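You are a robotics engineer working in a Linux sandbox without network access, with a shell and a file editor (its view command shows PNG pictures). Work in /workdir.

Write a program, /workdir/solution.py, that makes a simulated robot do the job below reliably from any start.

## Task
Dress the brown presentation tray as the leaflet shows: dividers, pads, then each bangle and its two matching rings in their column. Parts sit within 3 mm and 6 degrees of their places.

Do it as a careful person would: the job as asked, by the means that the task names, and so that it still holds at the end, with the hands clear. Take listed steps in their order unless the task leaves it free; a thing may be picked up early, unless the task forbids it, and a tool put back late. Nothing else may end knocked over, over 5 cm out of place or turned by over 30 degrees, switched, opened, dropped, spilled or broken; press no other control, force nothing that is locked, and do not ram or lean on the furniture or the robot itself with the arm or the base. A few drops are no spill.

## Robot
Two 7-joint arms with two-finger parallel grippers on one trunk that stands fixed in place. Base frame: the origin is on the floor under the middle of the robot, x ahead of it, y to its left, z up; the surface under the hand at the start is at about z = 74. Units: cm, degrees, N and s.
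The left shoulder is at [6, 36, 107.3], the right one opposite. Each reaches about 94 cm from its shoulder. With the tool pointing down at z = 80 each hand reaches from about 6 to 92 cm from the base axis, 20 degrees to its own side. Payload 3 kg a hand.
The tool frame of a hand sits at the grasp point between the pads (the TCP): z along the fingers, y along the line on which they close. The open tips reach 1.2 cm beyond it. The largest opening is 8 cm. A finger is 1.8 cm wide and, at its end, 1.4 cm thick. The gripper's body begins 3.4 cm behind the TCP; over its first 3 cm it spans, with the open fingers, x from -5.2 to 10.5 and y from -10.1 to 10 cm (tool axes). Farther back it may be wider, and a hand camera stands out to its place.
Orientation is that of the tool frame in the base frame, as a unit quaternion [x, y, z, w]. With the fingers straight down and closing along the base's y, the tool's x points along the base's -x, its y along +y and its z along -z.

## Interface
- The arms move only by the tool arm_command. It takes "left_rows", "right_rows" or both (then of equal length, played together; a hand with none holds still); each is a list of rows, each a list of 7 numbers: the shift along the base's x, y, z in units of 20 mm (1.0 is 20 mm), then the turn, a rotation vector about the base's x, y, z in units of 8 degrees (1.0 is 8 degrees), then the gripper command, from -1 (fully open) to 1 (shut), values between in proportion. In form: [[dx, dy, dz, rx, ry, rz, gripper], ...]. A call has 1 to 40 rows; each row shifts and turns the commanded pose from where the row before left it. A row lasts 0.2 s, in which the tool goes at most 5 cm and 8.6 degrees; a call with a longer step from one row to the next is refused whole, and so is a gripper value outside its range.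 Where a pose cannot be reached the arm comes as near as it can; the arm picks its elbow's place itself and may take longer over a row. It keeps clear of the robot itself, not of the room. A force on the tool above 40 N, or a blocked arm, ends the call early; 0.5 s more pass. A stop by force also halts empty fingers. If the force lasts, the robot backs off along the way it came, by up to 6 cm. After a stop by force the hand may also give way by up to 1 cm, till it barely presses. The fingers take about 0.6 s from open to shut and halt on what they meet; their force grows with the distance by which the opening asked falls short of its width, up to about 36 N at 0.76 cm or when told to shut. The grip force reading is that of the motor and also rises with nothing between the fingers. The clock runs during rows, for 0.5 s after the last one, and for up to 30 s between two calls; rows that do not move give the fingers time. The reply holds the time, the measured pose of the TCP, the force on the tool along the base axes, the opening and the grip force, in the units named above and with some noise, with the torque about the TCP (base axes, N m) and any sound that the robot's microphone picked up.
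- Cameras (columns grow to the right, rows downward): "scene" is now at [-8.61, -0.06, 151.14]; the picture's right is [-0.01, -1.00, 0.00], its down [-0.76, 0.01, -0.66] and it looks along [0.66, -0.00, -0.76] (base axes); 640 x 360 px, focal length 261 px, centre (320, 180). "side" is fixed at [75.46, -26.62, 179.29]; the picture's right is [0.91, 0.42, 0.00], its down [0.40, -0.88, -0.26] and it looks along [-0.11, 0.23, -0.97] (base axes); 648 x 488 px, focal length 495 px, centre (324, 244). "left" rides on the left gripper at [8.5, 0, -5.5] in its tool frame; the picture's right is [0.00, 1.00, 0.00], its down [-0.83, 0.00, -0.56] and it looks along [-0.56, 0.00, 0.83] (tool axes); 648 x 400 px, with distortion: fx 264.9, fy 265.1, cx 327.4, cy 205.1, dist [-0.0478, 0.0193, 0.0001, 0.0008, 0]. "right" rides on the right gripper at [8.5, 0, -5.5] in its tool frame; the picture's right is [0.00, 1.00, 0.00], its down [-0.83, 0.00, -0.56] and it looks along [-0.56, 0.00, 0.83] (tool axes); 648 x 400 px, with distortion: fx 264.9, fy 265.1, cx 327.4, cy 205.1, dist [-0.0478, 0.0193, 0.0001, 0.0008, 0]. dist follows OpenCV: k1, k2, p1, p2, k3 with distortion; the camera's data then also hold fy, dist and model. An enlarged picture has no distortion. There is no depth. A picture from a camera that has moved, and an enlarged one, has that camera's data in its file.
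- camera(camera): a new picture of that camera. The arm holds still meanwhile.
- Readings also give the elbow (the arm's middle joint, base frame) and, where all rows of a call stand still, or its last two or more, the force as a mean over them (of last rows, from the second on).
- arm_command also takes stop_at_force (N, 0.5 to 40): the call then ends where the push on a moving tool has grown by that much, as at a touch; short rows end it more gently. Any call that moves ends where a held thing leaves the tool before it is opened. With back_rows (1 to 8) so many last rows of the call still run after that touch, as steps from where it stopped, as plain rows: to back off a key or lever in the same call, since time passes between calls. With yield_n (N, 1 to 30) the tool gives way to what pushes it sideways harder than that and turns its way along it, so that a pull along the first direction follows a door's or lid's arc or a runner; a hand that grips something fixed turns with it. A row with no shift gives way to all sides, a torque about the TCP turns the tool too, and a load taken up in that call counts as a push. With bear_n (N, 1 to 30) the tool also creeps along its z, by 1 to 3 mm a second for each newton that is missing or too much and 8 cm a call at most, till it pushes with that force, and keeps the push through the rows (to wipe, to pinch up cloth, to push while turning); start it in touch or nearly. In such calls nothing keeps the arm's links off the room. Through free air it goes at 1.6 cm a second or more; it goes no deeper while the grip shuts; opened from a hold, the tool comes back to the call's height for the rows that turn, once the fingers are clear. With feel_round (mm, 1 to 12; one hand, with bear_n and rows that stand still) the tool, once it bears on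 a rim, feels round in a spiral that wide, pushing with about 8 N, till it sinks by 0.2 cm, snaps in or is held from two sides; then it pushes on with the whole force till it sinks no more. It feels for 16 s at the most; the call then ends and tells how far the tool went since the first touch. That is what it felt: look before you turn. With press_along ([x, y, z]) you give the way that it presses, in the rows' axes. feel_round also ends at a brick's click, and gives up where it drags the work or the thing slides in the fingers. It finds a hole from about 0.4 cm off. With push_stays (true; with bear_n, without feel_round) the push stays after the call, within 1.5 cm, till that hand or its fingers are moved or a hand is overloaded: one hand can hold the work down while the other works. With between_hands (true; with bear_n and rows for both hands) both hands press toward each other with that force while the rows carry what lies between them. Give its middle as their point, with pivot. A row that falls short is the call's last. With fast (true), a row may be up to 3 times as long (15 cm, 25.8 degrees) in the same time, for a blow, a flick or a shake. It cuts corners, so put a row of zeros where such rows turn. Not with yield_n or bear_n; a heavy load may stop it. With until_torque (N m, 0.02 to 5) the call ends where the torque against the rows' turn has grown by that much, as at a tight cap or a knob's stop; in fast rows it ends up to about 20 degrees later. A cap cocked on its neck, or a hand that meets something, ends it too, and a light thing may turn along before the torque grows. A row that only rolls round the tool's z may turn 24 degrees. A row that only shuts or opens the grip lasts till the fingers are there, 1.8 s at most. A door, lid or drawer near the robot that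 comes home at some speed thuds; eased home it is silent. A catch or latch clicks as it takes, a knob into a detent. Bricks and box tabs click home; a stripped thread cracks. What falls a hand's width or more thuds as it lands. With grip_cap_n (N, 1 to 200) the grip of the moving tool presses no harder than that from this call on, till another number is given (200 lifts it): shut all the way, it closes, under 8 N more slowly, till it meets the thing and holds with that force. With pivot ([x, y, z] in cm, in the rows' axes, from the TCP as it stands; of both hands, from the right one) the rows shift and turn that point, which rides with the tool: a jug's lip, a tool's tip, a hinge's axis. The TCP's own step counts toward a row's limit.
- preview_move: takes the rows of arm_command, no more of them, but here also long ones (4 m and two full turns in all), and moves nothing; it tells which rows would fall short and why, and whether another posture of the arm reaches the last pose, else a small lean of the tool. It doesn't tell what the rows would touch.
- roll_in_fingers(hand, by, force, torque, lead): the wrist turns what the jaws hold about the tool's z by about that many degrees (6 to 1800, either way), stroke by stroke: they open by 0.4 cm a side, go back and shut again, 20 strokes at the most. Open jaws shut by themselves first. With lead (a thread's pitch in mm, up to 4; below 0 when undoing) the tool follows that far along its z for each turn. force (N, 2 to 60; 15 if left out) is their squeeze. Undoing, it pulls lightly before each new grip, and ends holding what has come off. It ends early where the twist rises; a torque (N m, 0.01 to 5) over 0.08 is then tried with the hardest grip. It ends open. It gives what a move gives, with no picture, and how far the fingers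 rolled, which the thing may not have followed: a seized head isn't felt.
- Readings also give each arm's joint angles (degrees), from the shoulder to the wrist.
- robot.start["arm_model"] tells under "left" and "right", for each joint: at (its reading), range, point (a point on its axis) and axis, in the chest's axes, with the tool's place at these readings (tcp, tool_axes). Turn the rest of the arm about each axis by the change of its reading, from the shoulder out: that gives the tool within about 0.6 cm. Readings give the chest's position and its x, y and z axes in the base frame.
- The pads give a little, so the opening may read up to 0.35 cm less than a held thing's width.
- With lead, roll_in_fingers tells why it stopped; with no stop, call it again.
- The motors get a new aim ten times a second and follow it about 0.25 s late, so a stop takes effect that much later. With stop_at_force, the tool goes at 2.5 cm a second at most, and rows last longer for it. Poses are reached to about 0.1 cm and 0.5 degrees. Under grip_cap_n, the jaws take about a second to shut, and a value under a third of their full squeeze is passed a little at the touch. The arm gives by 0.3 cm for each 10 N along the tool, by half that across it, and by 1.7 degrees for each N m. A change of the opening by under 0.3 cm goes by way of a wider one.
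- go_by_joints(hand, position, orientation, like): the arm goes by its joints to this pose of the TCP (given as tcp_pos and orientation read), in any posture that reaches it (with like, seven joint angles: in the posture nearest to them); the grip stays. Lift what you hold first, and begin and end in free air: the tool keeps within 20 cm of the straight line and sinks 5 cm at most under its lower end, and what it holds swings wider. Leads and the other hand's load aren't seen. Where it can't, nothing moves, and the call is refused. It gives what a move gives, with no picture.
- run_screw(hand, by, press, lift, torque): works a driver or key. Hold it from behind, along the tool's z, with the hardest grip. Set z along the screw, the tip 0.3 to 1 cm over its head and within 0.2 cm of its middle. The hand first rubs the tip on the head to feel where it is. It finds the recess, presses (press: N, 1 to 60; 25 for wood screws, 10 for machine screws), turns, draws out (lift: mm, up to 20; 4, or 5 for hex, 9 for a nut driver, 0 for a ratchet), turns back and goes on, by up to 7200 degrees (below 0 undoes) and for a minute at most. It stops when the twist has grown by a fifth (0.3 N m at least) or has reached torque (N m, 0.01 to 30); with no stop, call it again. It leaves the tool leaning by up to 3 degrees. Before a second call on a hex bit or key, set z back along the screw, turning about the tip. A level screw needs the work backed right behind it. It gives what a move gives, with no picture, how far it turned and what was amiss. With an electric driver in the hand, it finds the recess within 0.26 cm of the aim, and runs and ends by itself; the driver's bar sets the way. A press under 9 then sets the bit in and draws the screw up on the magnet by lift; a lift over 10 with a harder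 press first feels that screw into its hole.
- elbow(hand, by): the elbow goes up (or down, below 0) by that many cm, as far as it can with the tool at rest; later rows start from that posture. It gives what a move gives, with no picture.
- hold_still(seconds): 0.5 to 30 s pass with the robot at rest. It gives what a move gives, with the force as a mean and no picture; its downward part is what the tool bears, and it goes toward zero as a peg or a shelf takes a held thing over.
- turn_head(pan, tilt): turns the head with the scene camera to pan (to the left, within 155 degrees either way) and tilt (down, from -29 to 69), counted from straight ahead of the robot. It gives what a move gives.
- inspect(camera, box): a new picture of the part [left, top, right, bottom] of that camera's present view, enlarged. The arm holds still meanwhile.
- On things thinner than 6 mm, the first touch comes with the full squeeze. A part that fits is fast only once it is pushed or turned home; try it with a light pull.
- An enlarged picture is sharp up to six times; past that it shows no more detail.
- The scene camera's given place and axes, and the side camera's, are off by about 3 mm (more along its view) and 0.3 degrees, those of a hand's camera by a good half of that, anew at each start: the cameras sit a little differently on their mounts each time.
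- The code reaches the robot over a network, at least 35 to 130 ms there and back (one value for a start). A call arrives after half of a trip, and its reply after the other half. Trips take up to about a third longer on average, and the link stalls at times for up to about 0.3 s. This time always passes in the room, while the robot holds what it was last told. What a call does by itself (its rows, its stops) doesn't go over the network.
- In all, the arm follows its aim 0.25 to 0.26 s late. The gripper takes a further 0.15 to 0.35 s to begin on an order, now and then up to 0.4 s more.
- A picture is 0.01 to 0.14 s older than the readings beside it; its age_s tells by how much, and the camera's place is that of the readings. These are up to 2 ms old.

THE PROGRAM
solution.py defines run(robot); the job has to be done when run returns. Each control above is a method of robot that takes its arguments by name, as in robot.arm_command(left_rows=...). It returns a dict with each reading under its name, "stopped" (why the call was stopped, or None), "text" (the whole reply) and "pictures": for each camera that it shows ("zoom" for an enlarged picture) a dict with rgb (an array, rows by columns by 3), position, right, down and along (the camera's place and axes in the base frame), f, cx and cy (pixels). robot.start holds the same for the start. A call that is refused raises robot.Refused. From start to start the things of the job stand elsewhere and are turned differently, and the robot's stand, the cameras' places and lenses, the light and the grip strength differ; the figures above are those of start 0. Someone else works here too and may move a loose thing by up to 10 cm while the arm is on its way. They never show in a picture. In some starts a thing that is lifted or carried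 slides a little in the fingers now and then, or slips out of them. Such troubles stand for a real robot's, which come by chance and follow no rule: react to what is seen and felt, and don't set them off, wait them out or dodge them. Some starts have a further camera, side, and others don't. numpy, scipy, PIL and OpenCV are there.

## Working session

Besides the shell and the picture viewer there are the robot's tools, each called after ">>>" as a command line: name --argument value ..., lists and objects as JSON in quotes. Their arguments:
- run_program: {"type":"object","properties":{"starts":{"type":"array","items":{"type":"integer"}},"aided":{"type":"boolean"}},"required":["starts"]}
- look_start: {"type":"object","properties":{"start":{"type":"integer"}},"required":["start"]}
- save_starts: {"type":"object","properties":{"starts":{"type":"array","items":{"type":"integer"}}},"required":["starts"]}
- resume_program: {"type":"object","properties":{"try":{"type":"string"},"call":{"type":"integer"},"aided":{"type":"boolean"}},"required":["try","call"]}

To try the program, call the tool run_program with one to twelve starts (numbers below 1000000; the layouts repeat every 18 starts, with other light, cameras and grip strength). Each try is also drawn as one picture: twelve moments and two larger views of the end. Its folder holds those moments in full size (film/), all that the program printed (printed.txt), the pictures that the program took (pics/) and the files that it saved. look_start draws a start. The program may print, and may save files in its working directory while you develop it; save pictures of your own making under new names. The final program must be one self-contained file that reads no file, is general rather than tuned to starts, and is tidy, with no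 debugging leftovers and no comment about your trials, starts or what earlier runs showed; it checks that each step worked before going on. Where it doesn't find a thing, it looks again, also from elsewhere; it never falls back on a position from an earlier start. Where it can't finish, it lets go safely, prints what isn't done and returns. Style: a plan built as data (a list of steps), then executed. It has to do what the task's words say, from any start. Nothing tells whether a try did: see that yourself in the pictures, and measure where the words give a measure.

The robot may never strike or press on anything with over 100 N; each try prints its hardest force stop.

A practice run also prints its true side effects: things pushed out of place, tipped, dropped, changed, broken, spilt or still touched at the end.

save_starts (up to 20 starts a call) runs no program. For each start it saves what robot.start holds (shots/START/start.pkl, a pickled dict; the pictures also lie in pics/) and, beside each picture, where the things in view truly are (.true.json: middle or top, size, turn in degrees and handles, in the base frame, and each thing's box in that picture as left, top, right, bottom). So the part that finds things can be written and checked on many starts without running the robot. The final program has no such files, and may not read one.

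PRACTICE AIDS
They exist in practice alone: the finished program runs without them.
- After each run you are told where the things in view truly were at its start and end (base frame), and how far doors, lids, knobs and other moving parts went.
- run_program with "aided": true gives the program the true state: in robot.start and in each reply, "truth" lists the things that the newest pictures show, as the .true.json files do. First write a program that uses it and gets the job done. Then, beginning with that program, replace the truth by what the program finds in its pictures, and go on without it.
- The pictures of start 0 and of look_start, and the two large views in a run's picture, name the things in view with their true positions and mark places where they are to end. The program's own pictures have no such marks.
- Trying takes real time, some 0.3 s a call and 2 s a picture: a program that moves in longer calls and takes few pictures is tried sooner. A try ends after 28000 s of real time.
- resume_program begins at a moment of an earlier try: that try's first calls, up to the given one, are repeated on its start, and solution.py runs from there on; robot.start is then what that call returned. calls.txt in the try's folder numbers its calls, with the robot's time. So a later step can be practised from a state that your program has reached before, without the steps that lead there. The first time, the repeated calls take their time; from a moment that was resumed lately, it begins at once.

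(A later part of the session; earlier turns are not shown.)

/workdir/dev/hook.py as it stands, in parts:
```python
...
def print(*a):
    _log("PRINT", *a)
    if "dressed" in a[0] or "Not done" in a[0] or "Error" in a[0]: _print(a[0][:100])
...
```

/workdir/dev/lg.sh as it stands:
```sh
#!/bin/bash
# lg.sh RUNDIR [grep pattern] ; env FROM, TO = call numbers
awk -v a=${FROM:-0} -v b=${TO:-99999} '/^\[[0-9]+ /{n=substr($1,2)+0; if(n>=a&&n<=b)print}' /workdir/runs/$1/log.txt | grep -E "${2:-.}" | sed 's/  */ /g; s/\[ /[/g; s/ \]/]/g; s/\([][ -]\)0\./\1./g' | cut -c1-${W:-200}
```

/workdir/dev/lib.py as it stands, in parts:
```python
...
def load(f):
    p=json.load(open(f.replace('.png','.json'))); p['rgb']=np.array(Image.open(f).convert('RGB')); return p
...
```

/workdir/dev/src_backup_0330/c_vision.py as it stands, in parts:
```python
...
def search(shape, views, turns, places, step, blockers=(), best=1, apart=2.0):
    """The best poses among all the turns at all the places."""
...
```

>>> run_program --starts '[0,2,3,5,6,7,8,10]' --aided true

```text
start 0: the program ran to its end; ended at 995 s after 432 calls; force stops 0; side effects: none; picture: runs/022_start0/film.png
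truly, at the start (base frame, cm): long divider middle [76.9, -27.5, 76.5], turned -90.0 degrees; short divider middle [70.5, -27.5, 76.5], turned -90.0 degrees; short divider middle [73.7, -27.5, 76.5], turned -90.0 degrees; bangle pad middle [46.3, 19.7, 75.6], turned -151.0 degrees; red resin bangle middle [51.2, 6.0, 75.7], turned 93.0 degrees; ring pad middle [54.1, 39.3, 77.0], turned -95.0 degrees; yellow resin ring middle [60.5, -23.5, 76.4], turned -90.0 degrees; yellow resin ring middle [55.5, -18.5, 76.4], turned -90.0 degrees; bangle pad middle [65.0, 18.7, 76.6], turned -90.0 degrees; green resin bangle middle [84.0, 27.2, 74.8], turned -154.0 degrees; ring pad middle [74.3, 38.7, 77.0], turned 79.0 degrees; red resin ring middle [55.5, -28.5, 76.4], turned -90.0 degrees; red resin ring middle [60.5, -18.5, 76.4], turned -90.0 degrees; bangle pad middle [65.0, 37.5, 76.6], turned -90.0 degrees; yellow resin bangle middle [74.0, 17.9, 75.8], turned 69.0 degrees; ring pad middle [56.0, 18.7, 77.0], turned -90.0 degrees
truly, at the end (base frame, cm): long divider middle [64.3, -2.9, 76.7], turned -93.0 degrees; short divider middle [64.5, 0.9, 76.7], turned 177.0 degrees; short divider middle [64.1, -6.6, 76.7], turned 177.0 degrees; bangle pad middle [46.3, 19.7, 75.6], turned -151.0 degrees; red resin bangle middle [51.0, 6.0, 75.7], turned 95.0 degrees; ring pad middle [54.1, 39.3, 77.0], turned -95.0 degrees; yellow resin ring middle [60.5, -23.5, 76.4], turned -90.0 degrees; yellow resin ring middle [55.5, -18.5, 76.4], turned -90.0 degrees; bangle pad middle [65.0, 18.7, 76.6], turned -90.0 degrees; green resin bangle middle [84.0, 27.2, 74.8], turned -154.0 degrees; ring pad middle [74.3, 38.7, 77.0], turned 79.0 degrees; red resin ring middle [55.5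, -28.5, 76.4], turned -90.0 degrees; red resin ring middle [60.5, -18.5, 76.4], turned -90.0 degrees; bangle pad middle [65.0, 37.5, 76.6], turned -90.0 degrees; yellow resin bangle middle [74.0, 17.9, 75.8], turned 69.0 degrees; ring pad middle [56.0, 18.7, 77.0], turned -90.0 degrees

start 2: the program ran to its end; ended at 1112 s after 417 calls; force stops 0; side effects: none; picture: runs/022_start2/film.png
truly, at the start (base frame, cm): long divider middle [71.9, -22.5, 76.5], turned -90.0 degrees; short divider middle [65.5, -22.5, 76.5], turned -90.0 degrees; short divider middle [68.7, -22.5, 76.5], turned -90.0 degrees; bangle pad middle [41.1, 41.1, 75.6], turned -165.0 degrees; red resin bangle middle [63.9, 22.2, 75.8], turned -2.0 degrees; ring pad middle [56.5, 44.4, 77.0], turned -169.0 degrees; yellow resin ring middle [55.5, -18.5, 76.4], turned -90.0 degrees; yellow resin ring middle [50.5, -13.5, 76.4], turned -90.0 degrees; bangle pad middle [79.4, 37.0, 75.6], turned 108.0 degrees; green resin bangle middle [67.1, 44.6, 75.8], turned 38.0 degrees; ring pad middle [60.0, 33.1, 77.0], turned -90.0 degrees; red resin ring middle [50.5, -23.5, 76.4], turned -90.0 degrees; red resin ring middle [55.5, -13.5, 76.4], turned -90.0 degrees; bangle pad middle [42.2, 26.1, 75.6], turned 176.0 degrees; yellow resin bangle middle [69.3, 33.5, 75.8], turned -90.0 degrees; ring pad middle [42.4, 10.1, 76.5], turned -108.0 degrees
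truly, at the end (base frame, cm): long divider middle [61.0, 4.8, 76.7], turned -103.0 degrees; short divider middle [61.8, 8.4, 76.7], turned -13.0 degrees; short divider middle [68.7, -22.5, 76.5], turned -90.0 degrees; bangle pad middle [41.1, 41.1, 75.6], turned -165.0 degrees; red resin bangle middle [63.9, 22.2, 75.8], turned -2.0 degrees; ring pad middle [56.5, 44.4, 77.0], turned -169.0 degrees; yellow resin ring middle [55.5, -18.5, 76.4], turned -90.0 degrees; yellow resin ring middle [50.5, -13.5, 76.4], turned -90.0 degrees; bangle pad middle [79.4, 37.0, 75.6], turned 108.0 degrees; green resin bangle middle [67.1, 44.6, 75.8], turned 38.0 degrees; ring pad middle [60.0, 33.1, 77.0], turned -90.0 degrees; red resin ring middle [50.5, -23.5, 76.4], turned -90.0 degrees; red resin ring middle [55.5, -13.5, 76.4], turned -90.0 degrees; bangle pad middle [42.2, 26.1, 75.6], turned 176.0 degrees; yellow resin bangle middle [69.3, 33.5, 75.8], turned -90.0 degrees; ring pad middle [42.2, 10.1, 76.5], turned -107.0 degrees

start 3: the program ran to its end; ended at 1038 s after 431 calls; force stops 0; side effects: none; picture: runs/022_start3/film.png
truly, at the start (base frame, cm): long divider middle [76.9, -27.5, 76.5], turned -90.0 degrees; short divider middle [70.5, -27.5, 76.5], turned -90.0 degrees; short divider middle [73.7, -27.5, 76.5], turned -90.0 degrees; bangle pad middle [53.6, 37.2, 76.6], turned -170.0 degrees; red resin bangle middle [52.7, 14.8, 75.8], turned 28.0 degrees; ring pad middle [46.5, 26.0, 76.0], turned 156.0 degrees; yellow resin ring middle [60.5, -23.5, 76.4], turned -90.0 degrees; yellow resin ring middle [55.5, -18.5, 76.4], turned -90.0 degrees; bangle pad middle [65.0, 18.7, 76.6], turned -90.0 degrees; green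 resin bangle middle [76.6, 20.5, 75.8], turned -123.0 degrees; ring pad middle [65.0, 28.1, 77.0], turned -90.0 degrees; red resin ring middle [55.5, -28.5, 76.4], turned -90.0 degrees; red resin ring middle [60.5, -18.5, 76.4], turned -90.0 degrees; bangle pad middle [65.0, 37.5, 76.6], turned -90.0 degrees; yellow resin bangle middle [84.4, 35.1, 74.8], turned -7.0 degrees; ring pad middle [47.3, -6.9, 76.5], turned -169.0 degrees
truly, at the end (base frame, cm): long divider middle [68.9, 0.2, 76.7], turned -82.0 degrees; short divider middle [68.5, 4.0, 76.7], turned -173.0 degrees; short divider middle [69.5, -3.5, 76.7], turned -172.0 degrees; bangle pad middle [53.6, 37.2, 76.6], turned -170.0 degrees; red resin bangle middle [52.7, 14.8, 75.8], turned 28.0 degrees; ring pad middle [46.5, 26.0, 76.0], turned 156.0 degrees; yellow resin ring middle [60.5, -23.5, 76.4], turned -90.0 degrees; yellow resin ring middle [55.5, -18.5, 76.4], turned -90.0 degrees; bangle pad middle [65.0, 18.7, 76.6], turned -90.0 degrees; green resin bangle middle [76.6, 20.5, 75.8], turned -123.0 degrees; ring pad middle [65.0, 28.1, 77.0], turned -90.0 degrees; red resin ring middle [55.5, -28.5, 76.4], turned -90.0 degrees; red resin ring middle [60.5, -18.5, 76.4], turned -90.0 degrees; bangle pad middle [65.0, 37.5, 76.6], turned -90.0 degrees; yellow resin bangle middle [84.4, 35.1, 74.8], turned -7.0 degrees; ring pad middle [47.3, -6.9, 76.0], turned -172.0 degrees

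start 5: the program ran to its end; ended at 1314 s after 507 calls; force stops 0; side effects: none; picture: runs/022_start5/film.png
truly, at the start (base frame, cm): long divider middle [71.9, -22.5, 76.5], turned -90.0 degrees; short divider middle [65.5, -22.5, 76.5], turned -90.0 degrees; short divider middle [68.7, -22.5, 76.5], turned -90.0 degrees; bangle pad middle [79.5, 35.6, 75.6], turned 114.0 degrees; red resin bangle middle [69.3, 24.5, 75.8], turned -90.0 degrees; ring pad middle [47.8, 12.9, 77.0], turned -54.0 degrees; yellow resin ring middle [55.5, -18.5, 76.4], turned -90.0 degrees; yellow resin ring middle [50.5, -13.5, 76.4], turned -90.0 degrees; bangle pad middle [54.4, 24.5, 76.6], turned 95.0 degrees; green resin bangle middle [48.9, 43.2, 75.8], turned -97.0 degrees; ring pad middle [60.0, 33.1, 77.0], turned -90.0 degrees; red resin ring middle [50.5, -23.5, 76.4], turned -90.0 degrees; red resin ring middle [55.5, -13.5, 76.4], turned -90.0 degrees; bangle pad middle [60.0, 42.5, 76.6], turned -90.0 degrees; yellow resin bangle middle [77.2, 45.7, 75.3], turned -92.0 degrees; ring pad middle [41.8, 30.2, 76.0], turned 163.0 degrees
truly, at the end (base frame, cm): long divider middle [64.7, 5.0, 76.7], turned -89.0 degrees; short divider middle [64.6, 8.8, 76.7], turned -179.0 degrees; short divider middle [64.7, 1.3, 76.7], turned -179.0 degrees; bangle pad middle [79.5, 35.6, 75.6], turned 114.0 degrees; red resin bangle middle [69.4, 24.5, 75.8], turned -90.0 degrees; ring pad middle [47.9, 12.9, 77.0], turned -54.0 degrees; yellow resin ring middle [55.6, -18.5, 76.4], turned -90.0 degrees; yellow resin ring middle [50.6, -13.5, 76.4], turned -90.0 degrees; bangle pad middle [54.5, 24.5, 76.6], turned 95.0 degrees; green resin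 bangle middle [48.9, 43.2, 75.8], turned -97.0 degrees; ring pad middle [60.1, 33.1, 77.0], turned -90.0 degrees; red resin ring middle [50.6, -23.5, 76.4], turned -90.0 degrees; red resin ring middle [55.6, -13.5, 76.4], turned -90.0 degrees; bangle pad middle [60.0, 42.5, 76.6], turned -90.0 degrees; yellow resin bangle middle [77.3, 45.7, 75.3], turned -91.0 degrees; ring pad middle [41.8, 30.2, 76.0], turned 163.0 degrees

start 6: the program ran to its end; ended at 1082 s after 460 calls; force stops 0; side effects: none; picture: runs/022_start6/film.png
truly, at the start (base frame, cm): long divider middle [71.9, -22.5, 76.5], turned -90.0 degrees; short divider middle [65.5, -22.5, 76.5], turned -90.0 degrees; short divider middle [68.7, -22.5, 76.5], turned -90.0 degrees; bangle pad middle [46.7, 42.9, 76.6], turned -70.0 degrees; red resin bangle middle [69.9, 27.9, 75.8], turned 2.0 degrees; ring pad middle [70.9, 45.4, 77.0], turned 104.0 degrees; yellow resin ring middle [55.5, -18.5, 76.4], turned -90.0 degrees; yellow resin ring middle [50.5, -13.5, 76.4], turned -90.0 degrees; bangle pad middle [48.2, 5.9, 76.6], turned -19.0 degrees; green resin bangle middle [80.4, 31.7, 74.8], turned -112.0 degrees; ring pad middle [60.0, 33.1, 77.0], turned -90.0 degrees; red resin ring middle [50.5, -23.5, 76.4], turned -90.0 degrees; red resin ring middle [55.5, -13.5, 76.4], turned -90.0 degrees; bangle pad middle [57.6, 45.2, 76.6], turned 96.0 degrees; yellow resin bangle middle [49.7, 32.7, 75.8], turned -157.0 degrees; ring pad middle [41.4, 21.4, 76.0], turned -106.0 degrees
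truly, at the end (base frame, cm): long divider middle [61.0, 5.1, 76.7], turned -86.0 degrees; short divider middle [60.8, 8.9, 76.7], turned -176.0 degrees; short divider middle [61.2, 1.4, 76.7], turned -177.0 degrees; bangle pad middle [46.7, 42.9, 76.6], turned -70.0 degrees; red resin bangle middle [69.9, 27.9, 75.8], turned 2.0 degrees; ring pad middle [70.9, 45.4, 77.0], turned 104.0 degrees; yellow resin ring middle [55.5, -18.5, 76.4], turned -90.0 degrees; yellow resin ring middle [50.5, -13.5, 76.4], turned -90.0 degrees; bangle pad middle [48.0, 5.9, 76.6], turned -17.0 degrees; green resin bangle middle [80.4, 31.7, 74.8], turned -112.0 degrees; ring pad middle [60.0, 33.1, 77.0], turned -90.0 degrees; red resin ring middle [50.5, -23.5, 76.4], turned -90.0 degrees; red resin ring middle [55.5, -13.5, 76.4], turned -90.0 degrees; bangle pad middle [57.6, 45.2, 76.6], turned 96.0 degrees; yellow resin bangle middle [49.7, 32.7, 75.8], turned -157.0 degrees; ring pad middle [41.4, 21.4, 76.0], turned -106.0 degrees

start 7: the program ran to its end; ended at 863 s after 297 calls; force stops 0; side effects: none; picture: runs/022_start7/film.png
truly, at the start (base frame, cm): long divider middle [71.9, -32.5, 76.5], turned -90.0 degrees; short divider middle [65.5, -32.5, 76.5], turned -90.0 degrees; short divider middle [68.7, -32.5, 76.5], turned -90.0 degrees; bangle pad middle [41.0, 31.8, 75.6], turned -118.0 degrees; red resin bangle middle [69.3, 14.5, 75.8], turned -90.0 degrees; ring pad middle [44.4, 5.0, 76.6], turned -2.0 degrees; yellow resin ring middle [55.5, -28.5, 76.4], turned -90.0 degrees; yellow resin ring middle [50.5, -23.5, 76.4], turned -90.0 degrees; bangle pad middle [79.9, 29.2, 75.6], turned 152.0 degrees; green resin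 bangle middle [69.3, 32.5, 75.8], turned -90.0 degrees; ring pad middle [42.5, 18.8, 76.0], turned 90.0 degrees; red resin ring middle [50.5, -33.5, 76.4], turned -90.0 degrees; red resin ring middle [55.5, -23.5, 76.4], turned -90.0 degrees; bangle pad middle [60.0, 32.5, 76.6], turned -90.0 degrees; yellow resin bangle middle [69.3, 23.5, 75.8], turned -90.0 degrees; ring pad middle [46.0, -6.9, 76.9], turned -27.0 degrees
truly, at the end (base frame, cm): long divider middle [62.9, -4.9, 76.7], turned 87.0 degrees; short divider middle [36.1, -3.5, 75.3], turned -93.0 degrees; short divider middle [68.9, -32.5, 76.5], turned -90.0 degrees; bangle pad middle [41.0, 31.8, 75.6], turned -118.0 degrees; red resin bangle middle [69.4, 14.5, 75.8], turned -90.0 degrees; ring pad middle [44.2, 5.0, 76.6], turned 0.0 degrees; yellow resin ring middle [55.7, -28.5, 76.4], turned -90.0 degrees; yellow resin ring middle [50.7, -23.5, 76.4], turned -90.0 degrees; bangle pad middle [79.9, 29.2, 75.6], turned 152.0 degrees; green resin bangle middle [69.3, 32.5, 75.8], turned -90.0 degrees; ring pad middle [42.5, 18.8, 76.0], turned 90.0 degrees; red resin ring middle [50.7, -33.5, 76.4], turned -90.0 degrees; red resin ring middle [55.7, -23.5, 76.4], turned -90.0 degrees; bangle pad middle [60.0, 32.5, 76.6], turned -90.0 degrees; yellow resin bangle middle [69.4, 23.5, 75.8], turned -90.0 degrees; ring pad middle [45.7, -6.9, 76.9], turned -26.0 degrees

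start 8: the program ran to its end; ended at 1398 s after 569 calls; force stops 0; side effects: none; picture: runs/022_start8/film.png
truly, at the start (base frame, cm): long divider middle [76.9, -22.5, 76.5], turned -90.0 degrees; short divider middle [70.5, -22.5, 76.5], turned -90.0 degrees; short divider middle [73.7, -22.5, 76.5], turned -90.0 degrees; bangle pad middle [56.0, 33.1, 76.6], turned -90.0 degrees; red resin bangle middle [74.3, 24.5, 75.8], turned -90.0 degrees; ring pad middle [46.3, 43.0, 76.0], turned -117.0 degrees; yellow resin ring middle [60.5, -18.5, 76.4], turned -90.0 degrees; yellow resin ring middle [55.5, -13.5, 76.4], turned -90.0 degrees; bangle pad middle [48.7, 14.6, 76.2], turned 166.0 degrees; green resin bangle middle [75.3, 46.5, 75.8], turned 85.0 degrees; ring pad middle [66.2, 22.4, 77.0], turned 0.0 degrees; red resin ring middle [55.5, -23.5, 76.4], turned -90.0 degrees; red resin ring middle [60.5, -13.5, 76.4], turned -90.0 degrees; bangle pad middle [65.0, 42.5, 76.6], turned -90.0 degrees; yellow resin bangle middle [75.2, 34.9, 75.8], turned -32.0 degrees; ring pad middle [47.5, 24.1, 76.0], turned 3.0 degrees
truly, at the end (base frame, cm): long divider middle [68.2, 4.5, 76.7], turned -95.0 degrees; short divider middle [68.6, 8.3, 76.7], turned 175.0 degrees; short divider middle [67.8, 0.7, 76.7], turned -5.0 degrees; bangle pad middle [56.0, 33.1, 76.6], turned -90.0 degrees; red resin bangle middle [74.3, 24.5, 75.8], turned -90.0 degrees; ring pad middle [46.3, 43.0, 76.0], turned -117.0 degrees; yellow resin ring middle [60.5, -18.5, 76.4], turned -90.0 degrees; yellow resin ring middle [55.5, -13.5, 76.4], turned -90.0 degrees; bangle pad middle [48.5, 14.6, 76.2], turned 168.0 degrees; green resin bangle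 middle [75.3, 46.5, 75.8], turned 85.0 degrees; ring pad middle [66.2, 22.4, 77.0], turned 0.0 degrees; red resin ring middle [55.5, -23.5, 76.4], turned -90.0 degrees; red resin ring middle [60.5, -13.5, 76.4], turned -90.0 degrees; bangle pad middle [65.0, 42.5, 76.6], turned -90.0 degrees; yellow resin bangle middle [75.2, 34.9, 75.8], turned -32.0 degrees; ring pad middle [47.5, 24.1, 76.0], turned 3.0 degrees

start 10: the program ran to its end; ended at 1038 s after 389 calls; force stops 1, the hardest at 40 N; side effects: none; picture: runs/022_start10/film.png
truly, at the start (base frame, cm): long divider middle [71.9, -22.5, 76.5], turned -90.0 degrees; short divider middle [65.5, -22.5, 76.5], turned -90.0 degrees; short divider middle [68.7, -22.5, 76.5], turned -90.0 degrees; bangle pad middle [43.9, 33.1, 76.2], turned -110.0 degrees; red resin bangle middle [68.4, 33.0, 75.8], turned 27.0 degrees; ring pad middle [54.0, 46.1, 77.0], turned 76.0 degrees; yellow resin ring middle [55.5, -18.5, 76.4], turned -90.0 degrees; yellow resin ring middle [50.5, -13.5, 76.4], turned -90.0 degrees; bangle pad middle [41.7, 7.7, 76.1], turned 130.0 degrees; green resin bangle middle [74.2, 45.2, 75.6], turned 30.0 degrees; ring pad middle [41.7, 18.2, 76.0], turned 101.0 degrees; red resin ring middle [50.5, -23.5, 76.4], turned -90.0 degrees; red resin ring middle [55.5, -13.5, 76.4], turned -90.0 degrees; bangle pad middle [64.5, 43.6, 76.6], turned 0.0 degrees; yellow resin bangle middle [79.5, 32.5, 74.8], turned 154.0 degrees; ring pad middle [54.8, 29.3, 77.0], turned -68.0 degrees
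truly, at the end (base frame, cm): long divider middle [63.7, 5.2, 77.6], turned -94.0 degrees; short divider middle [64.0, 9.0, 78.0], turned 175.0 degrees; short divider middle [40.3, -12.1, 75.3], turned -98.0 degrees; bangle pad middle [43.7, 33.1, 76.2], turned -109.0 degrees; red resin bangle middle [68.4, 33.0, 75.8], turned 27.0 degrees; ring pad middle [54.0, 46.1, 77.0], turned 76.0 degrees; yellow resin ring middle [55.4, -18.5, 76.4], turned -90.0 degrees; yellow resin ring middle [50.4, -13.5, 76.4], turned -90.0 degrees; bangle pad middle [41.6, 7.7, 76.1], turned 130.0 degrees; green resin bangle middle [74.3, 45.4, 75.6], turned 29.0 degrees; ring pad middle [41.7, 18.2, 76.0], turned 101.0 degrees; red resin ring middle [50.3, -23.5, 76.4], turned -90.0 degrees; red resin ring middle [55.4, -13.5, 76.4], turned -90.0 degrees; bangle pad middle [64.5, 43.6, 76.6], turned 0.0 degrees; yellow resin bangle middle [79.5, 32.5, 74.8], turned 154.0 degrees; ring pad middle [54.8, 29.3, 77.0], turned -68.0 degrees
```

```bash
cd /workdir; cat > dev/xs.py <<'E'
import sys,glob,re,collections
import numpy as np
R=collections.defaultdict(list)
for f in sorted(glob.glob(f'/workdir/runs/{sys.argv[1]}_*/log.txt')):
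    step=''
    for l in open(f):
        if 'STEP' in l: step='long' if 'long' in l else 'short'
        m=re.search(r'\] X (\w) (True|False) (\d) (\d+)s',l)
        if m: R[step,m[1]].append((m[2]=='True',int(m[3]),int(m[4])))
        elif 'X direct' in l: R[step,'direct'].append((1,0,0))
for k in sorted(R):
    a=np.array(R[k]); print(k,len(a),'ok',a[:,0].sum(),'calls',collections.Counter(a[a[:,0]==1,1].tolist()),'t',a[:,2].mean().round(1))
E
python dev/xs.py 022; for s in 0 2 3 5 6 7 8 10; do echo "-- $s"; W=250 dev/lg.sh 022_start$s "X . False|HOIST|TROUBLE|STOP.*40 N"; done
```

```text
('long', 'A') 10 ok 9 calls Counter({1: 7, 2: 2}) t 16.4
('long', 'B') 10 ok 8 calls Counter({1: 6, 3: 2}) t 24.0
('long', 'C') 11 ok 10 calls Counter({1: 8, 3: 2}) t 14.9
('long', 'D') 10 ok 7 calls Counter({1: 5, 3: 1, 2: 1}) t 12.0
('long', 'direct') 14 ok 14 calls Counter({0: 14}) t 0.0
('short', 'A') 43 ok 41 calls Counter({1: 28, 2: 13}) t 15.9
('short', 'B') 46 ok 38 calls Counter({1: 35, 2: 3}) t 18.4
('short', 'C') 47 ok 37 calls Counter({1: 33, 3: 2, 2: 2}) t 14.9
('short', 'D') 44 ok 31 calls Counter({1: 24, 2: 6, 3: 1}) t 11.1
('short', 'direct') 44 ok 44 calls Counter({0: 44}) t 0.0
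-- 0
[59 124s] X D False 3 18s err [.08 .05 -.59] z [1.86 1.63 1.59 1.55] f [.9 -1.1 2.4] [.3 -.02 -.07] [('l', 78.2, 2)]
[98 227s] X B False 3 48s err [.02 -.09 -.59] z [1.63 .86 .89 .85] f [-1.3 -.7 2.1] [.13 .01 .13] [('l', 77.7, 5)]
[208 459s] X D False 3 17s err [-.05 -.16 -.55] z [1.8 1.68 1.66 1.69] f [-.8 -2.6 1.6] [-.05 -.19 -.01] [('l', 76.7, 0), ('s', 78.4, 1)]
-- 2
[213 569s] X B False 3 49s err [-.05 -.1 -.37] z [1.87 1.2 1.15 1.21] f [-.6 -1.8 4.1] [-.02 -.06 .15] [('l', 76.7, 0), ('s', 78.0, 5)]
[228 616s] X C False 3 27s err [.01 -.05 -.19] z [1.98 1.94 1.94 1.82] f [1.1 .6 2.] [-.07 -.33 .02] [('l', 76.8, 2), ('s', 78.5, 1)]
[239 646s] X D False 3 17s err [-.09 .09 -.31] z [1.95 1.85 1.85 1.84] f [.5 -2.4 2.4] [-.02 .18 .04] [('l', 76.7, 0), ('s', 78.4, 1)]
[246 661s] TROUBLE it doesn't go into its place 
[319 864s] X C False 3 27s err [.08 -.04 .13] z [1.89 1.64 1.62 1.62] f [.3 .5 2.7] [-.03 -.27 -.08] [('l', 76.7, 0), ('s', 78.4, 1)]
[333 900s] X D False 3 18s err [.01 -.07 -.82] z [1.6 1.51 1.49 1.47] f [.1 -1.7 1.9] [-.04 -.24 -.02] [('l', 76.7, 0), ('s', 78.3, 2)]
-- 3
[227 501s] X D False 3 18s err [.05 -.05 -.42] z [1.78 1.5 1.46 1.47] f [-1.1 -1.6 3.5] [. -.32 -.04] [('l', 76.7, 0), ('s', 78.3, 2)]
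-- 5
[159 353s] X D False 3 18s err [-.04 -.06 -.7] z [1.16 1.16 .45 .43] f [-.9 -1.1 3.6] [-.01 .19 .] [('l', 76.7, 0), ('s', 77.2, 4)]
[198 463s] X C False 3 28s err [.12 -.03 -.04] z [1.24 1.19 1.19 1.18] f [-.7 -.2 3.4] [. -.02 .01] [('l', 76.7, 1), ('s', 78.0, 5)]
[274 687s] X B False 3 38s err [.02 .05 .21] z [1.89 1.15 1.16 1.12] f [1.4 -.6 2.4] [-.02 -.08 -.04] [('l', 76.7, 2), ('s', 78.0, 5)]
[319 786s] X D False 3 18s err [.01 .01 .52] z [1.2 1.18 1.17 1.17] f [-.3 -1.2 3.1] [-.04 -.04 .] [('l', 76.7, 1), ('s', 78.0, 4)]
[334 859s] X A False 3 53s err [.03 -.04 .23] z [1.91 1.13 1.1 1.12] f [-2.5 -2.7 7.6] [-.04 -.07 -.04] [('l', 76.7, 1), ('s', 78.0, 6)]
[354 933s] X C False 3 28s err [-.02 .05 -.13] z [1.24 1.22 1.22 1.22] f [-.6 .1 2.4] [-.01 -.05 .03] [('l', 76.7, 1), ('s', 78.0, 5)]
[369 971s] X D False 3 18s err [.04 -.02 .57] z [1.22 1.18 1.18 1.17] f [-.4 -.7 3.5] [-.01 -.02 -.02] [('l', 76.7, 1), ('s', 78.0, 4)]
[408 1070s] X D False 3 18s err [.12 .01 -.29] z [1.23 1.22 1.22 1.21] f [-.5 -.8 3.6] [-.03 -.03 .] [('l', 76.7, 1), ('s', 78.0, 4)]
-- 6
[77 156s] X D False 3 18s err [.03 .04 -.82] z [.89 .64 .54 .49] f [1.6 -.1 2.6] [.23 -.05 .02] [('l', 77.3, 3)]
[354 802s] X B False 3 45s err [.01 -.04 .55] z [1.95 .42 .44 .43] f [-3.2 -1.6 4.8] [-.03 -.02 -.02] [('l', 76.7, 0), ('s', 76.7, 0)]
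[369 849s] X C False 3 27s err [-.04 .12 -.03] z [2.11 1.91 1.89 1.85] f [.8 -1.6 2.7] [-.05 .2 .06] [('l', 76.7, 0), ('s', 78.1, 3)]
[424 989s] X D False 3 18s err [.03 .03 .52] z [1.77 1.58 1.38 1.2] f [-1.4 .1 2.] [.01 -.23 -.01] [('l', 76.7, 0), ('s', 78.1, 4)]
-- 7
[71 196s] X B False 3 53s err [-.05 .03 -.16] z [.88 .78 .76 .79] f [-.9 -2.4 3.6] [.1 .02 .1] [('l', 77.7, 5)]
[147 346s] X C False 3 28s err [-.01 -.03 .3] z [1.69 1.43 1.4 1.32] f [-1. -.9 2.8] [-.02 -.26 -.03] [('l', 76.7, 0), ('s', 78.3, 2)]
[161 384s] X D False 3 18s err [-.04 -.21 .82] z [1.84 1.66 1.64 1.63] f [-1.7 .2 3.6] [. -.28 -.06] [('l', 76.7, 0), ('s', 78.4, 1)]
[182 473s] X B False 3 53s err [.04 .02 -.78] z [1.55 1.31 1.17 1.06] f [1. 1.7 3.3] [.03 -.25 .11] [('l', 76.7, 1), ('s', 78.0, 4)]
[197 520s] X C False 3 27s err [.04 .04 -.74] z [2.22 1.55 1.55 1.53] f [.3 1.2 2.9] [.05 -.28 .06] [('l', 76.7, 0), ('s', 78.4, 1)]
[208 550s] X D False 3 18s err [.08 -.05 .35] z [1.61 1.55 1.54 1.51] f [-.3 -1.4 3.4] [-.02 -.29 -.1] [('l', 76.7, 0), ('s', 78.4, 1)]
[215 564s] TROUBLE it doesn't go into its place 
[264 736s] X A False 3 52s err [.03 .08 .2] z [1.58 .97 .98 .99] f [-2.9 -1.6 8.9] [.02 -.09 .02] [('l', 76.7, 0), ('s', 78.0, 5)]
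[279 809s] X B False 3 52s err [.04 .03 .54] z [1.52 1.14 .62 .43] f [-1.8 1.4 3.1] [.05 .27 -.05] [('l', 76.7, 0), ('s', 77.3, 4)]
[290 849s] X C False 3 28s err [.07 .09 -.65] z [1.43 1.3 1.27 1.23] f [1.1 .7 2.3] [-.04 -.23 .07] [('l', 76.7, 0), ('s', 78.0, 4)]
[297 863s] TROUBLE it doesn't go into its place 
-- 8
[223 487s] X C False 3 27s err [.02 .14 -.42] z [1.86 1.76 1.77 1.74] f [.3 -.8 3.1] [-.04 .16 .] [('l', 76.7, 0), ('s', 78.4, 1)]
[368 868s] X B False 3 52s err [-.08 .09 .47] z [1.77 1.69 1.72 1.69] f [-.8 -1.8 3.7] [-.06 -.03 -.06] [('l', 76.7, 1), ('s', 78.0, 4)]
[392 929s] X D False 3 17s err [-.06 .05 -.62] z [1.84 1.79 1.77 1.76] f [.2 -1.3 3.4] [-.03 .18 .05] [('l', 76.7, 0), ('s', 78.4, 1)]
[401 946s] TROUBLE stopped in row 11 (right hand): the held thing left the tool 
-- 10
[68 146s] X C False 3 28s err [-.09 .04 .85] z [1.79 1.27 1.03 .99] f [.8 .3 2.9] [-.11 -.06 -.02] [('l', 77.7, 5)]
[99 243s] X A False 3 53s err [-.04 .17 .73] z [1.09 1.03 1. .98] f [.7 -4.2 8.3] [-.05 .05 -.08] [('l', 77.6, 5)]
[135 376s] X D False 3 18s err [.03 -.05 -.1] z [1.76 1.52 1.43 1.4] f [.2 -1.2 2.3] [.28 -.06 .03] [('l', 78.0, 3)]
[258 682s] X B False 3 42s err [-.04 -.08 -.94] z [1.8 1.18 .64 .42] f [1.3 1.3 3.9] [.07 .16 -.03] [('l', 76.7, 0), ('s', 77.2, 3)]
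[328 872s] X B False 3 39s err [.04 -.01 .61] z [1.96 1.2 1.22 1.17] f [-2. -2.7 5.] [-.04 -.04 .09] [('l', 76.7, 2), ('s', 78.0, 5)]
[343 920s] X C False 3 27s err [-.06 -.03 -.02] z [2.57 2.56 2.57 2.57] f [.2 -.3 2.7] [-.01 . -.02] [('l', 77.7, 5), ('s', 79.2, 0)]
[355 950s] X D False 3 17s err [-.05 -.08 .46] z [2.16 2.13 2.12 2.11] f [.2 -.8 2.4] [. .12 .03] [('l', 77.6, 16), ('s', 80.2, 29)]
[362 964s] TROUBLE it doesn't go into its place 
[383 1024s] STOP stopped in row 2 (right hand): the force on the tool passed its limit at 40 N (the readings are from after the stop); the commanded pose is now the measured one
[389 1038s] TROUBLE stopped in row 2 (right hand): the force on the tool passed its limit at 40 N (the readings are from after the stop) 
```

```bash
cd /workdir && FROM=355 W=260 dev/lg.sh 022_start10; echo; FROM=385 TO=420 W=200 dev/lg.sh 022_start8; python - <<'E'
import pickle,glob,numpy as np
np.set_printoptions(precision=0,suppress=True,linewidth=200)
for f in sorted(glob.glob('/workdir/runs/022_*/joints.pkl')):
    J=pickle.load(open(f,'rb'))
    for k in (2,3):
        a=np.array([j[k] for j in J]); print(f[14:26],k,a.min(0),a.max(0))
E
```

```text
[355 950s] X D False 3 17s err [-.05 -.08 .46] z [2.16 2.13 2.12 2.11] f [.2 -.8 2.4] [. .12 .03] [('l', 77.6, 16), ('s', 80.2, 29)]
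[359 960s] feel True off [-.11 .13 3.16] f [1. .7 .2]
[359 960s] aside [40.18 -12.31 75.93] yaw 82.1 tilt .3
[362 964s] TROUBLE it doesn't go into its place 
[362 964s] PRINT right short divider: it doesn't go into its place
[362 964s] STEP right short divider cpu 77
[363 964s] choose right cost 1.0/0.0 pick [39.92 -14.29 78.03] yaw 82.1 tilt .3 put [61.5 2.03 77.54] yaw -7.9 tilt .1 
[372 974s] tray True [64. 5.54 75.45] yaw -8.0 tilt .0 [.54, .8] .24
[372 974s] tri 3 [39.08 -12.09 75.29] yaw 78.7 tilt 5.0 -> [40.2 -11.7 73.93] yaw -98.2 tilt .4 q .65 est-true [-.09 . -.12]
[372 974s] sight [40.2 -11.7 73.93] yaw 81.8 tilt .4 q .58 est-true [-.09 . -.12]
[373 974s] choose right cost 1.1/0.0 pick [39.93 -13.68 76.04] yaw 81.8 tilt .4 put [61.5 2.03 77.54] yaw -7.9 tilt .1 
[375 1006s] near True [40.22 -11.71 73.9] yaw 81.8 tilt .3 [.68, .71] est-true [-.08 -.01 -.15]
[377 1011s] feel False off [.05 -.08 .06] f [-.3 -.2 -.4]
[378 1012s] took w .27 err [-.07 -.06 .06] f [.1 -.1 -.1]
[380 1017s] tray True [63.97 5.56 75.46] yaw -8.0 tilt .1 [.71, .82] .73
[381 1017s] held [-.14 .05 .16 .04 .03 -.12] w .27 [.15, .3] est-true [-.04 -.15 .01]
[383 1024s] STOP stopped in row 2 (right hand): the force on the tool passed its limit at 40 N (the readings are from after the stop); the commanded pose is now the measured one
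[386 1034s] feel True off [.02 -.04 1.61] f [-.5 .2 1.2]
[386 1034s] aside [40.28 -12.39 74.38] yaw 82.1 tilt .1
[389 1038s] TROUBLE stopped in row 2 (right hand): the force on the tool passed its limit at 40 N (the readings are from after the stop) 
[389 1038s] Traceback (most recent call last):
[389 1038s] PRINT ^^^^^^^^^^^^^^^^^^^^^^^^^^^^^^^
[389 1038s] END cpu 135.324007593

[385 905s] held [-.01 -. -.09 .02 .53 -.03] w .2 [.37, .29] est-true [.06 -.01 .07] TILT 12 z 87.5
[388 913s] feel True off [.05 .04 2.24] f [.2 .4 .4]
[392 929s] X D False 3 17s err [-.06 .05 -.62] z [1.84 1.79 1.77 1.76] f [.2 -1.3 3.4] [-.03 .18 .05] [('l', 76.7, 0), ('s', 78.4, 1)]
[395 937s] elbow right [-7.82 -46.41 135.34] [-7.36 -39.85 136.76]
[397 937s] head tray [68.12 5.81 75.49] yaw -3.0 tilt .0 [.77]
[397 937s] AGAIN moved False [68.17 5.86 75.49] yaw -2.5 tilt .0 [.77]
[398 941s] STOP stopped in row 11 (right hand): the held thing left the tool; the commanded pose is now the measured one
[398 941s] SOUND ['heard: thud']
[401 946s] TROUBLE stopped in row 11 (right hand): the held thing left the tool 
[401 946s] PRINT right short divider: stopped in row 11 (right hand): the held thing left the tool
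[401 946s] STEP right short divider cpu 85
[410 972s] tray False [68.17 5.86 75.49] yaw -2.5 tilt .0 [.75, .75] .11
[410 972s] tri 3 [47.41 -29.9 74.64] yaw 18.8 tilt 88.2 -> [47.42 -29.88 74.72] yaw -160.2 tilt 88.3 q .78 est-true [.11 .06 -.12] TILT 92 z 74.8
[410 972s] sight [47.42 -29.88 74.72] yaw 19.8 tilt 88.3 q .91 est-true [.11 .06 -.12] TILT 92 z 74.8
[411 972s] choose right cost 3.9/2.0 pick [40.92 -31.4 75.44] yaw 24.2 tilt 4.7 put [43.54 7.99 96.09] yaw -.0 tilt 45.0 FLAT
[414 996s] sight [47.35 -29.83 74.81] yaw 19.9 tilt 89.1 q .65 est-true [.04 .11 -.01] TILT 92 z 74.8
[416 1002s] near True [47.38 -29.86 74.81] yaw 20.0 tilt 88.3 [.74, .87] est-true [.06 .08 -.03] TILT 92 z 74.8
[418 1006s] feel True off [-.02 . .36] f [-.8 -.3 -.9]
[419 1008s] took w 2.38 err [-.02 .01 -.15] f [.4 -.9 .2]
022_start0/j 2 [-26. -40.  -9.  87. -29.  12. -91.] [ 24.  46.  33. 150.  10.  70.  82.]
022_start0/j 3 [-29. -40. -17.  82. -42.  12. -89.] [ 47.  60.  40. 150.  14.  70.  83.]
022_start10/ 2 [-22. -39.  -9. 105. -26.   3. -97.] [ 20.  36.  34. 149.   7.  69.  84.]
022_start10/ 3 [-20. -40. -19.  75. -35.   7. -95.] [ 46.  56.  39. 158.  13.  70.  85.]
022_start2/j 2 [-23. -39.  -9. 106. -36.   3. -97.] [ 36.  37.  45. 150.   9.  69.  83.]
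022_start2/j 3 [-23. -41. -22.  80. -38.   9. -94.] [ 52.  57.  37. 152.  13.  70.  84.]
022_start3/j 2 [-28. -40.  -8.  87. -32.  12. -89.] [ 23.  47.  35. 149.  11.  70.  83.]
022_start3/j 3 [-36. -42. -15.  80. -39.  13. -84.] [ 43.  57.  37. 150.  15.  71.  84.]
022_start5/j 2 [-34. -41.  -7. 105. -31.   4. -88.] [ 17.  37.  37. 150.  14.  70.  84.]
022_start5/j 3 [-29. -42. -24.  54. -36.  10. -88.] [ 43.  67.  35. 150.  24.  85.  84.]
022_start6/j 2 [-27. -39.  -8. 106. -28.   3. -92.] [ 18.  36.  36. 149.  10.  70.  84.]
022_start6/j 3 [ -20.  -42.  -25.   84.  -34.    8. -100.] [ 48.  55.  39. 150.   6.  71.  85.]
022_start7/j 2 [-29. -40. -11.  94. -32.   9. -88.] [ 28.  43.  34. 149.  11.  70.  83.]
022_start7/j 3 [-38. -43. -26.  86. -37.   4. -84.] [ 57.  50.  38. 154.  30.  72.  84.]
022_start8/j 2 [ -25.  -40.  -40.   88.  -28.    8. -208.] [ 62.  58.  34. 149.  69.  70.  82.]
022_start8/j 3 [-26. -43. -28.  72. -33.  -7. -92.] [ 61.  64.  44. 165.  83.  72.  82.]
```

```bash
cd /workdir && ls runs/018_start109; W=230 dev/lg.sh 018_start109 "STEP|TROUBLE|sight|survey|choose|preview" | tail -60 | head -50
```

```text
calls.txt
film
film.png
log.txt
pics
printed.txt
solution.py
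state_109.pkl
state_126.pkl
state_142.pkl
state_173.pkl
state_190.pkl
state_206.pkl
state_222.pkl
state_241.pkl
state_252.pkl
state_255.pkl
state_257.pkl
state_259.pkl
state_261.pkl
state_263.pkl
state_265.pkl
state_267.pkl
state_284.pkl
state_303.pkl
state_327.pkl
state_347.pkl
state_390.pkl
state_40.pkl
state_411.pkl
state_429.pkl
state_446.pkl
state_449.pkl
state_451.pkl
state_454.pkl
state_456.pkl
state_458.pkl
state_64.pkl
state_86.pkl
truths.pkl
[257 473s] STEP yellow bangle cpu 95
[259 473s] sight [101.42 38.21 74.95] yaw -.1 tilt 1.0 q .64 est-true [-.08 -.09 .15]
[259 473s] TROUBLE no hand can bring it there 
[259 473s] STEP yellow bangle cpu 102
[261 473s] sight [101.42 38.22 74.94] yaw -.1 tilt 1.0 q .64 est-true [-.08 -.08 .14]
[261 473s] TROUBLE no hand can bring it there 
[261 473s] STEP yellow bangle cpu 108
[263 473s] sight [101.44 38.21 74.93] yaw -.1 tilt 1.0 q .65 est-true [-.06 -.09 .13]
[263 473s] TROUBLE no hand can bring it there 
[263 473s] STEP yellow bangle cpu 114
[265 473s] sight [101.44 38.22 74.94] yaw -.1 tilt 1.0 q .64 est-true [-.06 -.08 .14]
[265 473s] TROUBLE no hand can bring it there 
[265 473s] STEP yellow bangle cpu 121
[267 473s] sight [101.42 38.23 74.95] yaw -.1 tilt 1.0 q .64 est-true [-.08 -.07 .15]
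[267 473s] TROUBLE no hand can bring it there 
[267 473s] STEP green bangle cpu 129
[268 473s] choose left cost 4.5/1.6 pick [84.23 42.57 76.49] yaw 14.9 tilt 15.4 put [81.1 -2.87 79.76] yaw -30.4 tilt 15.9 
[270 524s] sight [84.33 42.43 75.87] yaw -.1 tilt 1.4 q .65 est-true [.03 -.07 .07]
[284 548s] STEP left red ring cpu 132
[285 548s] choose left cost 4.1/2.4 pick [70.35 -13.62 76.75] yaw -.1 tilt 13.7 put [73.84 14. 78.4] yaw -75.3 tilt 24.0 
[288 552s] sight [70.65 -13.59 76.52] yaw -.0 tilt .1 q .63 est-true [-.05 -.09 .12]
[289 552s] choose left cost 2.5/0.8 pick [70.63 -13.56 76.82] yaw -60.0 tilt 7.9 put [73.87 13.92 78.15] yaw -90.3 tilt 8.0 
[303 576s] STEP right red ring cpu 138
[304 576s] choose left cost 4.0/2.4 pick [65.63 -23.66 76.63] yaw -45.0 tilt 24.0 put [73.92 10.46 78.39] yaw -90.4 tilt 23.9 
[308 582s] sight [65.69 -23.74 76.35] yaw .0 tilt .0 q .60 est-true [-.01 -.24 -.05]
[327 612s] STEP left yellow ring cpu 142
[328 612s] choose left cost 3.7/0.8 pick [65.76 -13.74 76.67] yaw -15.1 tilt 22.5 put [81.33 6.46 78.17] yaw -75.4 tilt 7.9 
[332 618s] sight [65.66 -13.67 76.37] yaw -.1 tilt .1 q .66 est-true [-.04 -.17 -.03]
[333 618s] choose left cost 3.3/1.6 pick [65.66 -13.58 76.66] yaw -90.1 tilt 16.1 put [81.34 6.5 78.29] yaw -90.3 tilt 15.9 
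[347 643s] STEP right yellow ring cpu 149
[348 643s] choose left cost 6.6/2.6 pick [70.45 -18.66 77.19] yaw -15.0 tilt 31.8 put [81.25 2.98 78.22] yaw -75.4 tilt 15.9 
[351 654s] sight [70.66 -18.71 76.39] yaw -.0 tilt .1 q .71 est-true [-.04 -.21 -.01]
[353 666s] choose right cost .7/0.0 pick [70.66 -18.71 76.69] yaw 30.0 tilt .1 put [56.57 4.72 75.37] yaw 29.6 tilt .0 RELAY 
[366 703s] choose left cost 5.8/2.6 pick [56.51 5.01 75.8] yaw -75.1 tilt 16.0 put [81.25 2.98 78.22] yaw -75.4 tilt 15.9 
[369 707s] sight [56.43 4.7 74.83] yaw 29.9 tilt .0 q .74 est-true [-.17 -.1 .43]
[372 711s] choose left cost 8.0/4.1 pick [56.53 5.01 75.49] yaw -75.1 tilt 16.1 put [81.24 3.01 78.31] yaw -75.4 tilt 15.9 
[390 748s] STEP left green ring cpu 188
[392 754s] choose right cost .7/0.0 pick [65.68 -18.74 76.64] yaw 90.0 tilt .0 put [73.77 -1.1 78.04] yaw 89.5 tilt .2 
[395 757s] sight [65.82 -18.59 76.27] yaw -.0 tilt .1 q .62 est-true [-15.48 -21.39 -.63]
[411 783s] STEP right green ring cpu 191
[412 783s] choose right cost .5/0.0 pick [70.38 -23.63 76.58] yaw 90.0 tilt .0 put [73.84 -4.68 77.86] yaw 89.4 tilt .3 
[415 787s] sight [70.66 -23.57 76.48] yaw .0 tilt 3.2 q .62 est-true [-10.64 -26.37 -.42]
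[446 844s] STEP yellow bangle cpu 199
[449 849s] sight [101.51 38.23 74.91] yaw -.1 tilt .9 q .61 est-true [.01 -.07 .11]
[449 849s] TROUBLE no hand can bring it there 
[449 849s] STEP yellow bangle cpu 203
[451 849s] sight [101.81 38.27 74.78] yaw -.0 tilt 2.9 q .63 est-true [.31 -.03 -.02]
[451 849s] TROUBLE no hand can bring it there 
[451 849s] STEP yellow bangle cpu 208
[454 860s] sight [101.76 38.26 74.84] yaw -.0 tilt 2.9 q .63 est-true [.26 -.04 .04]
```

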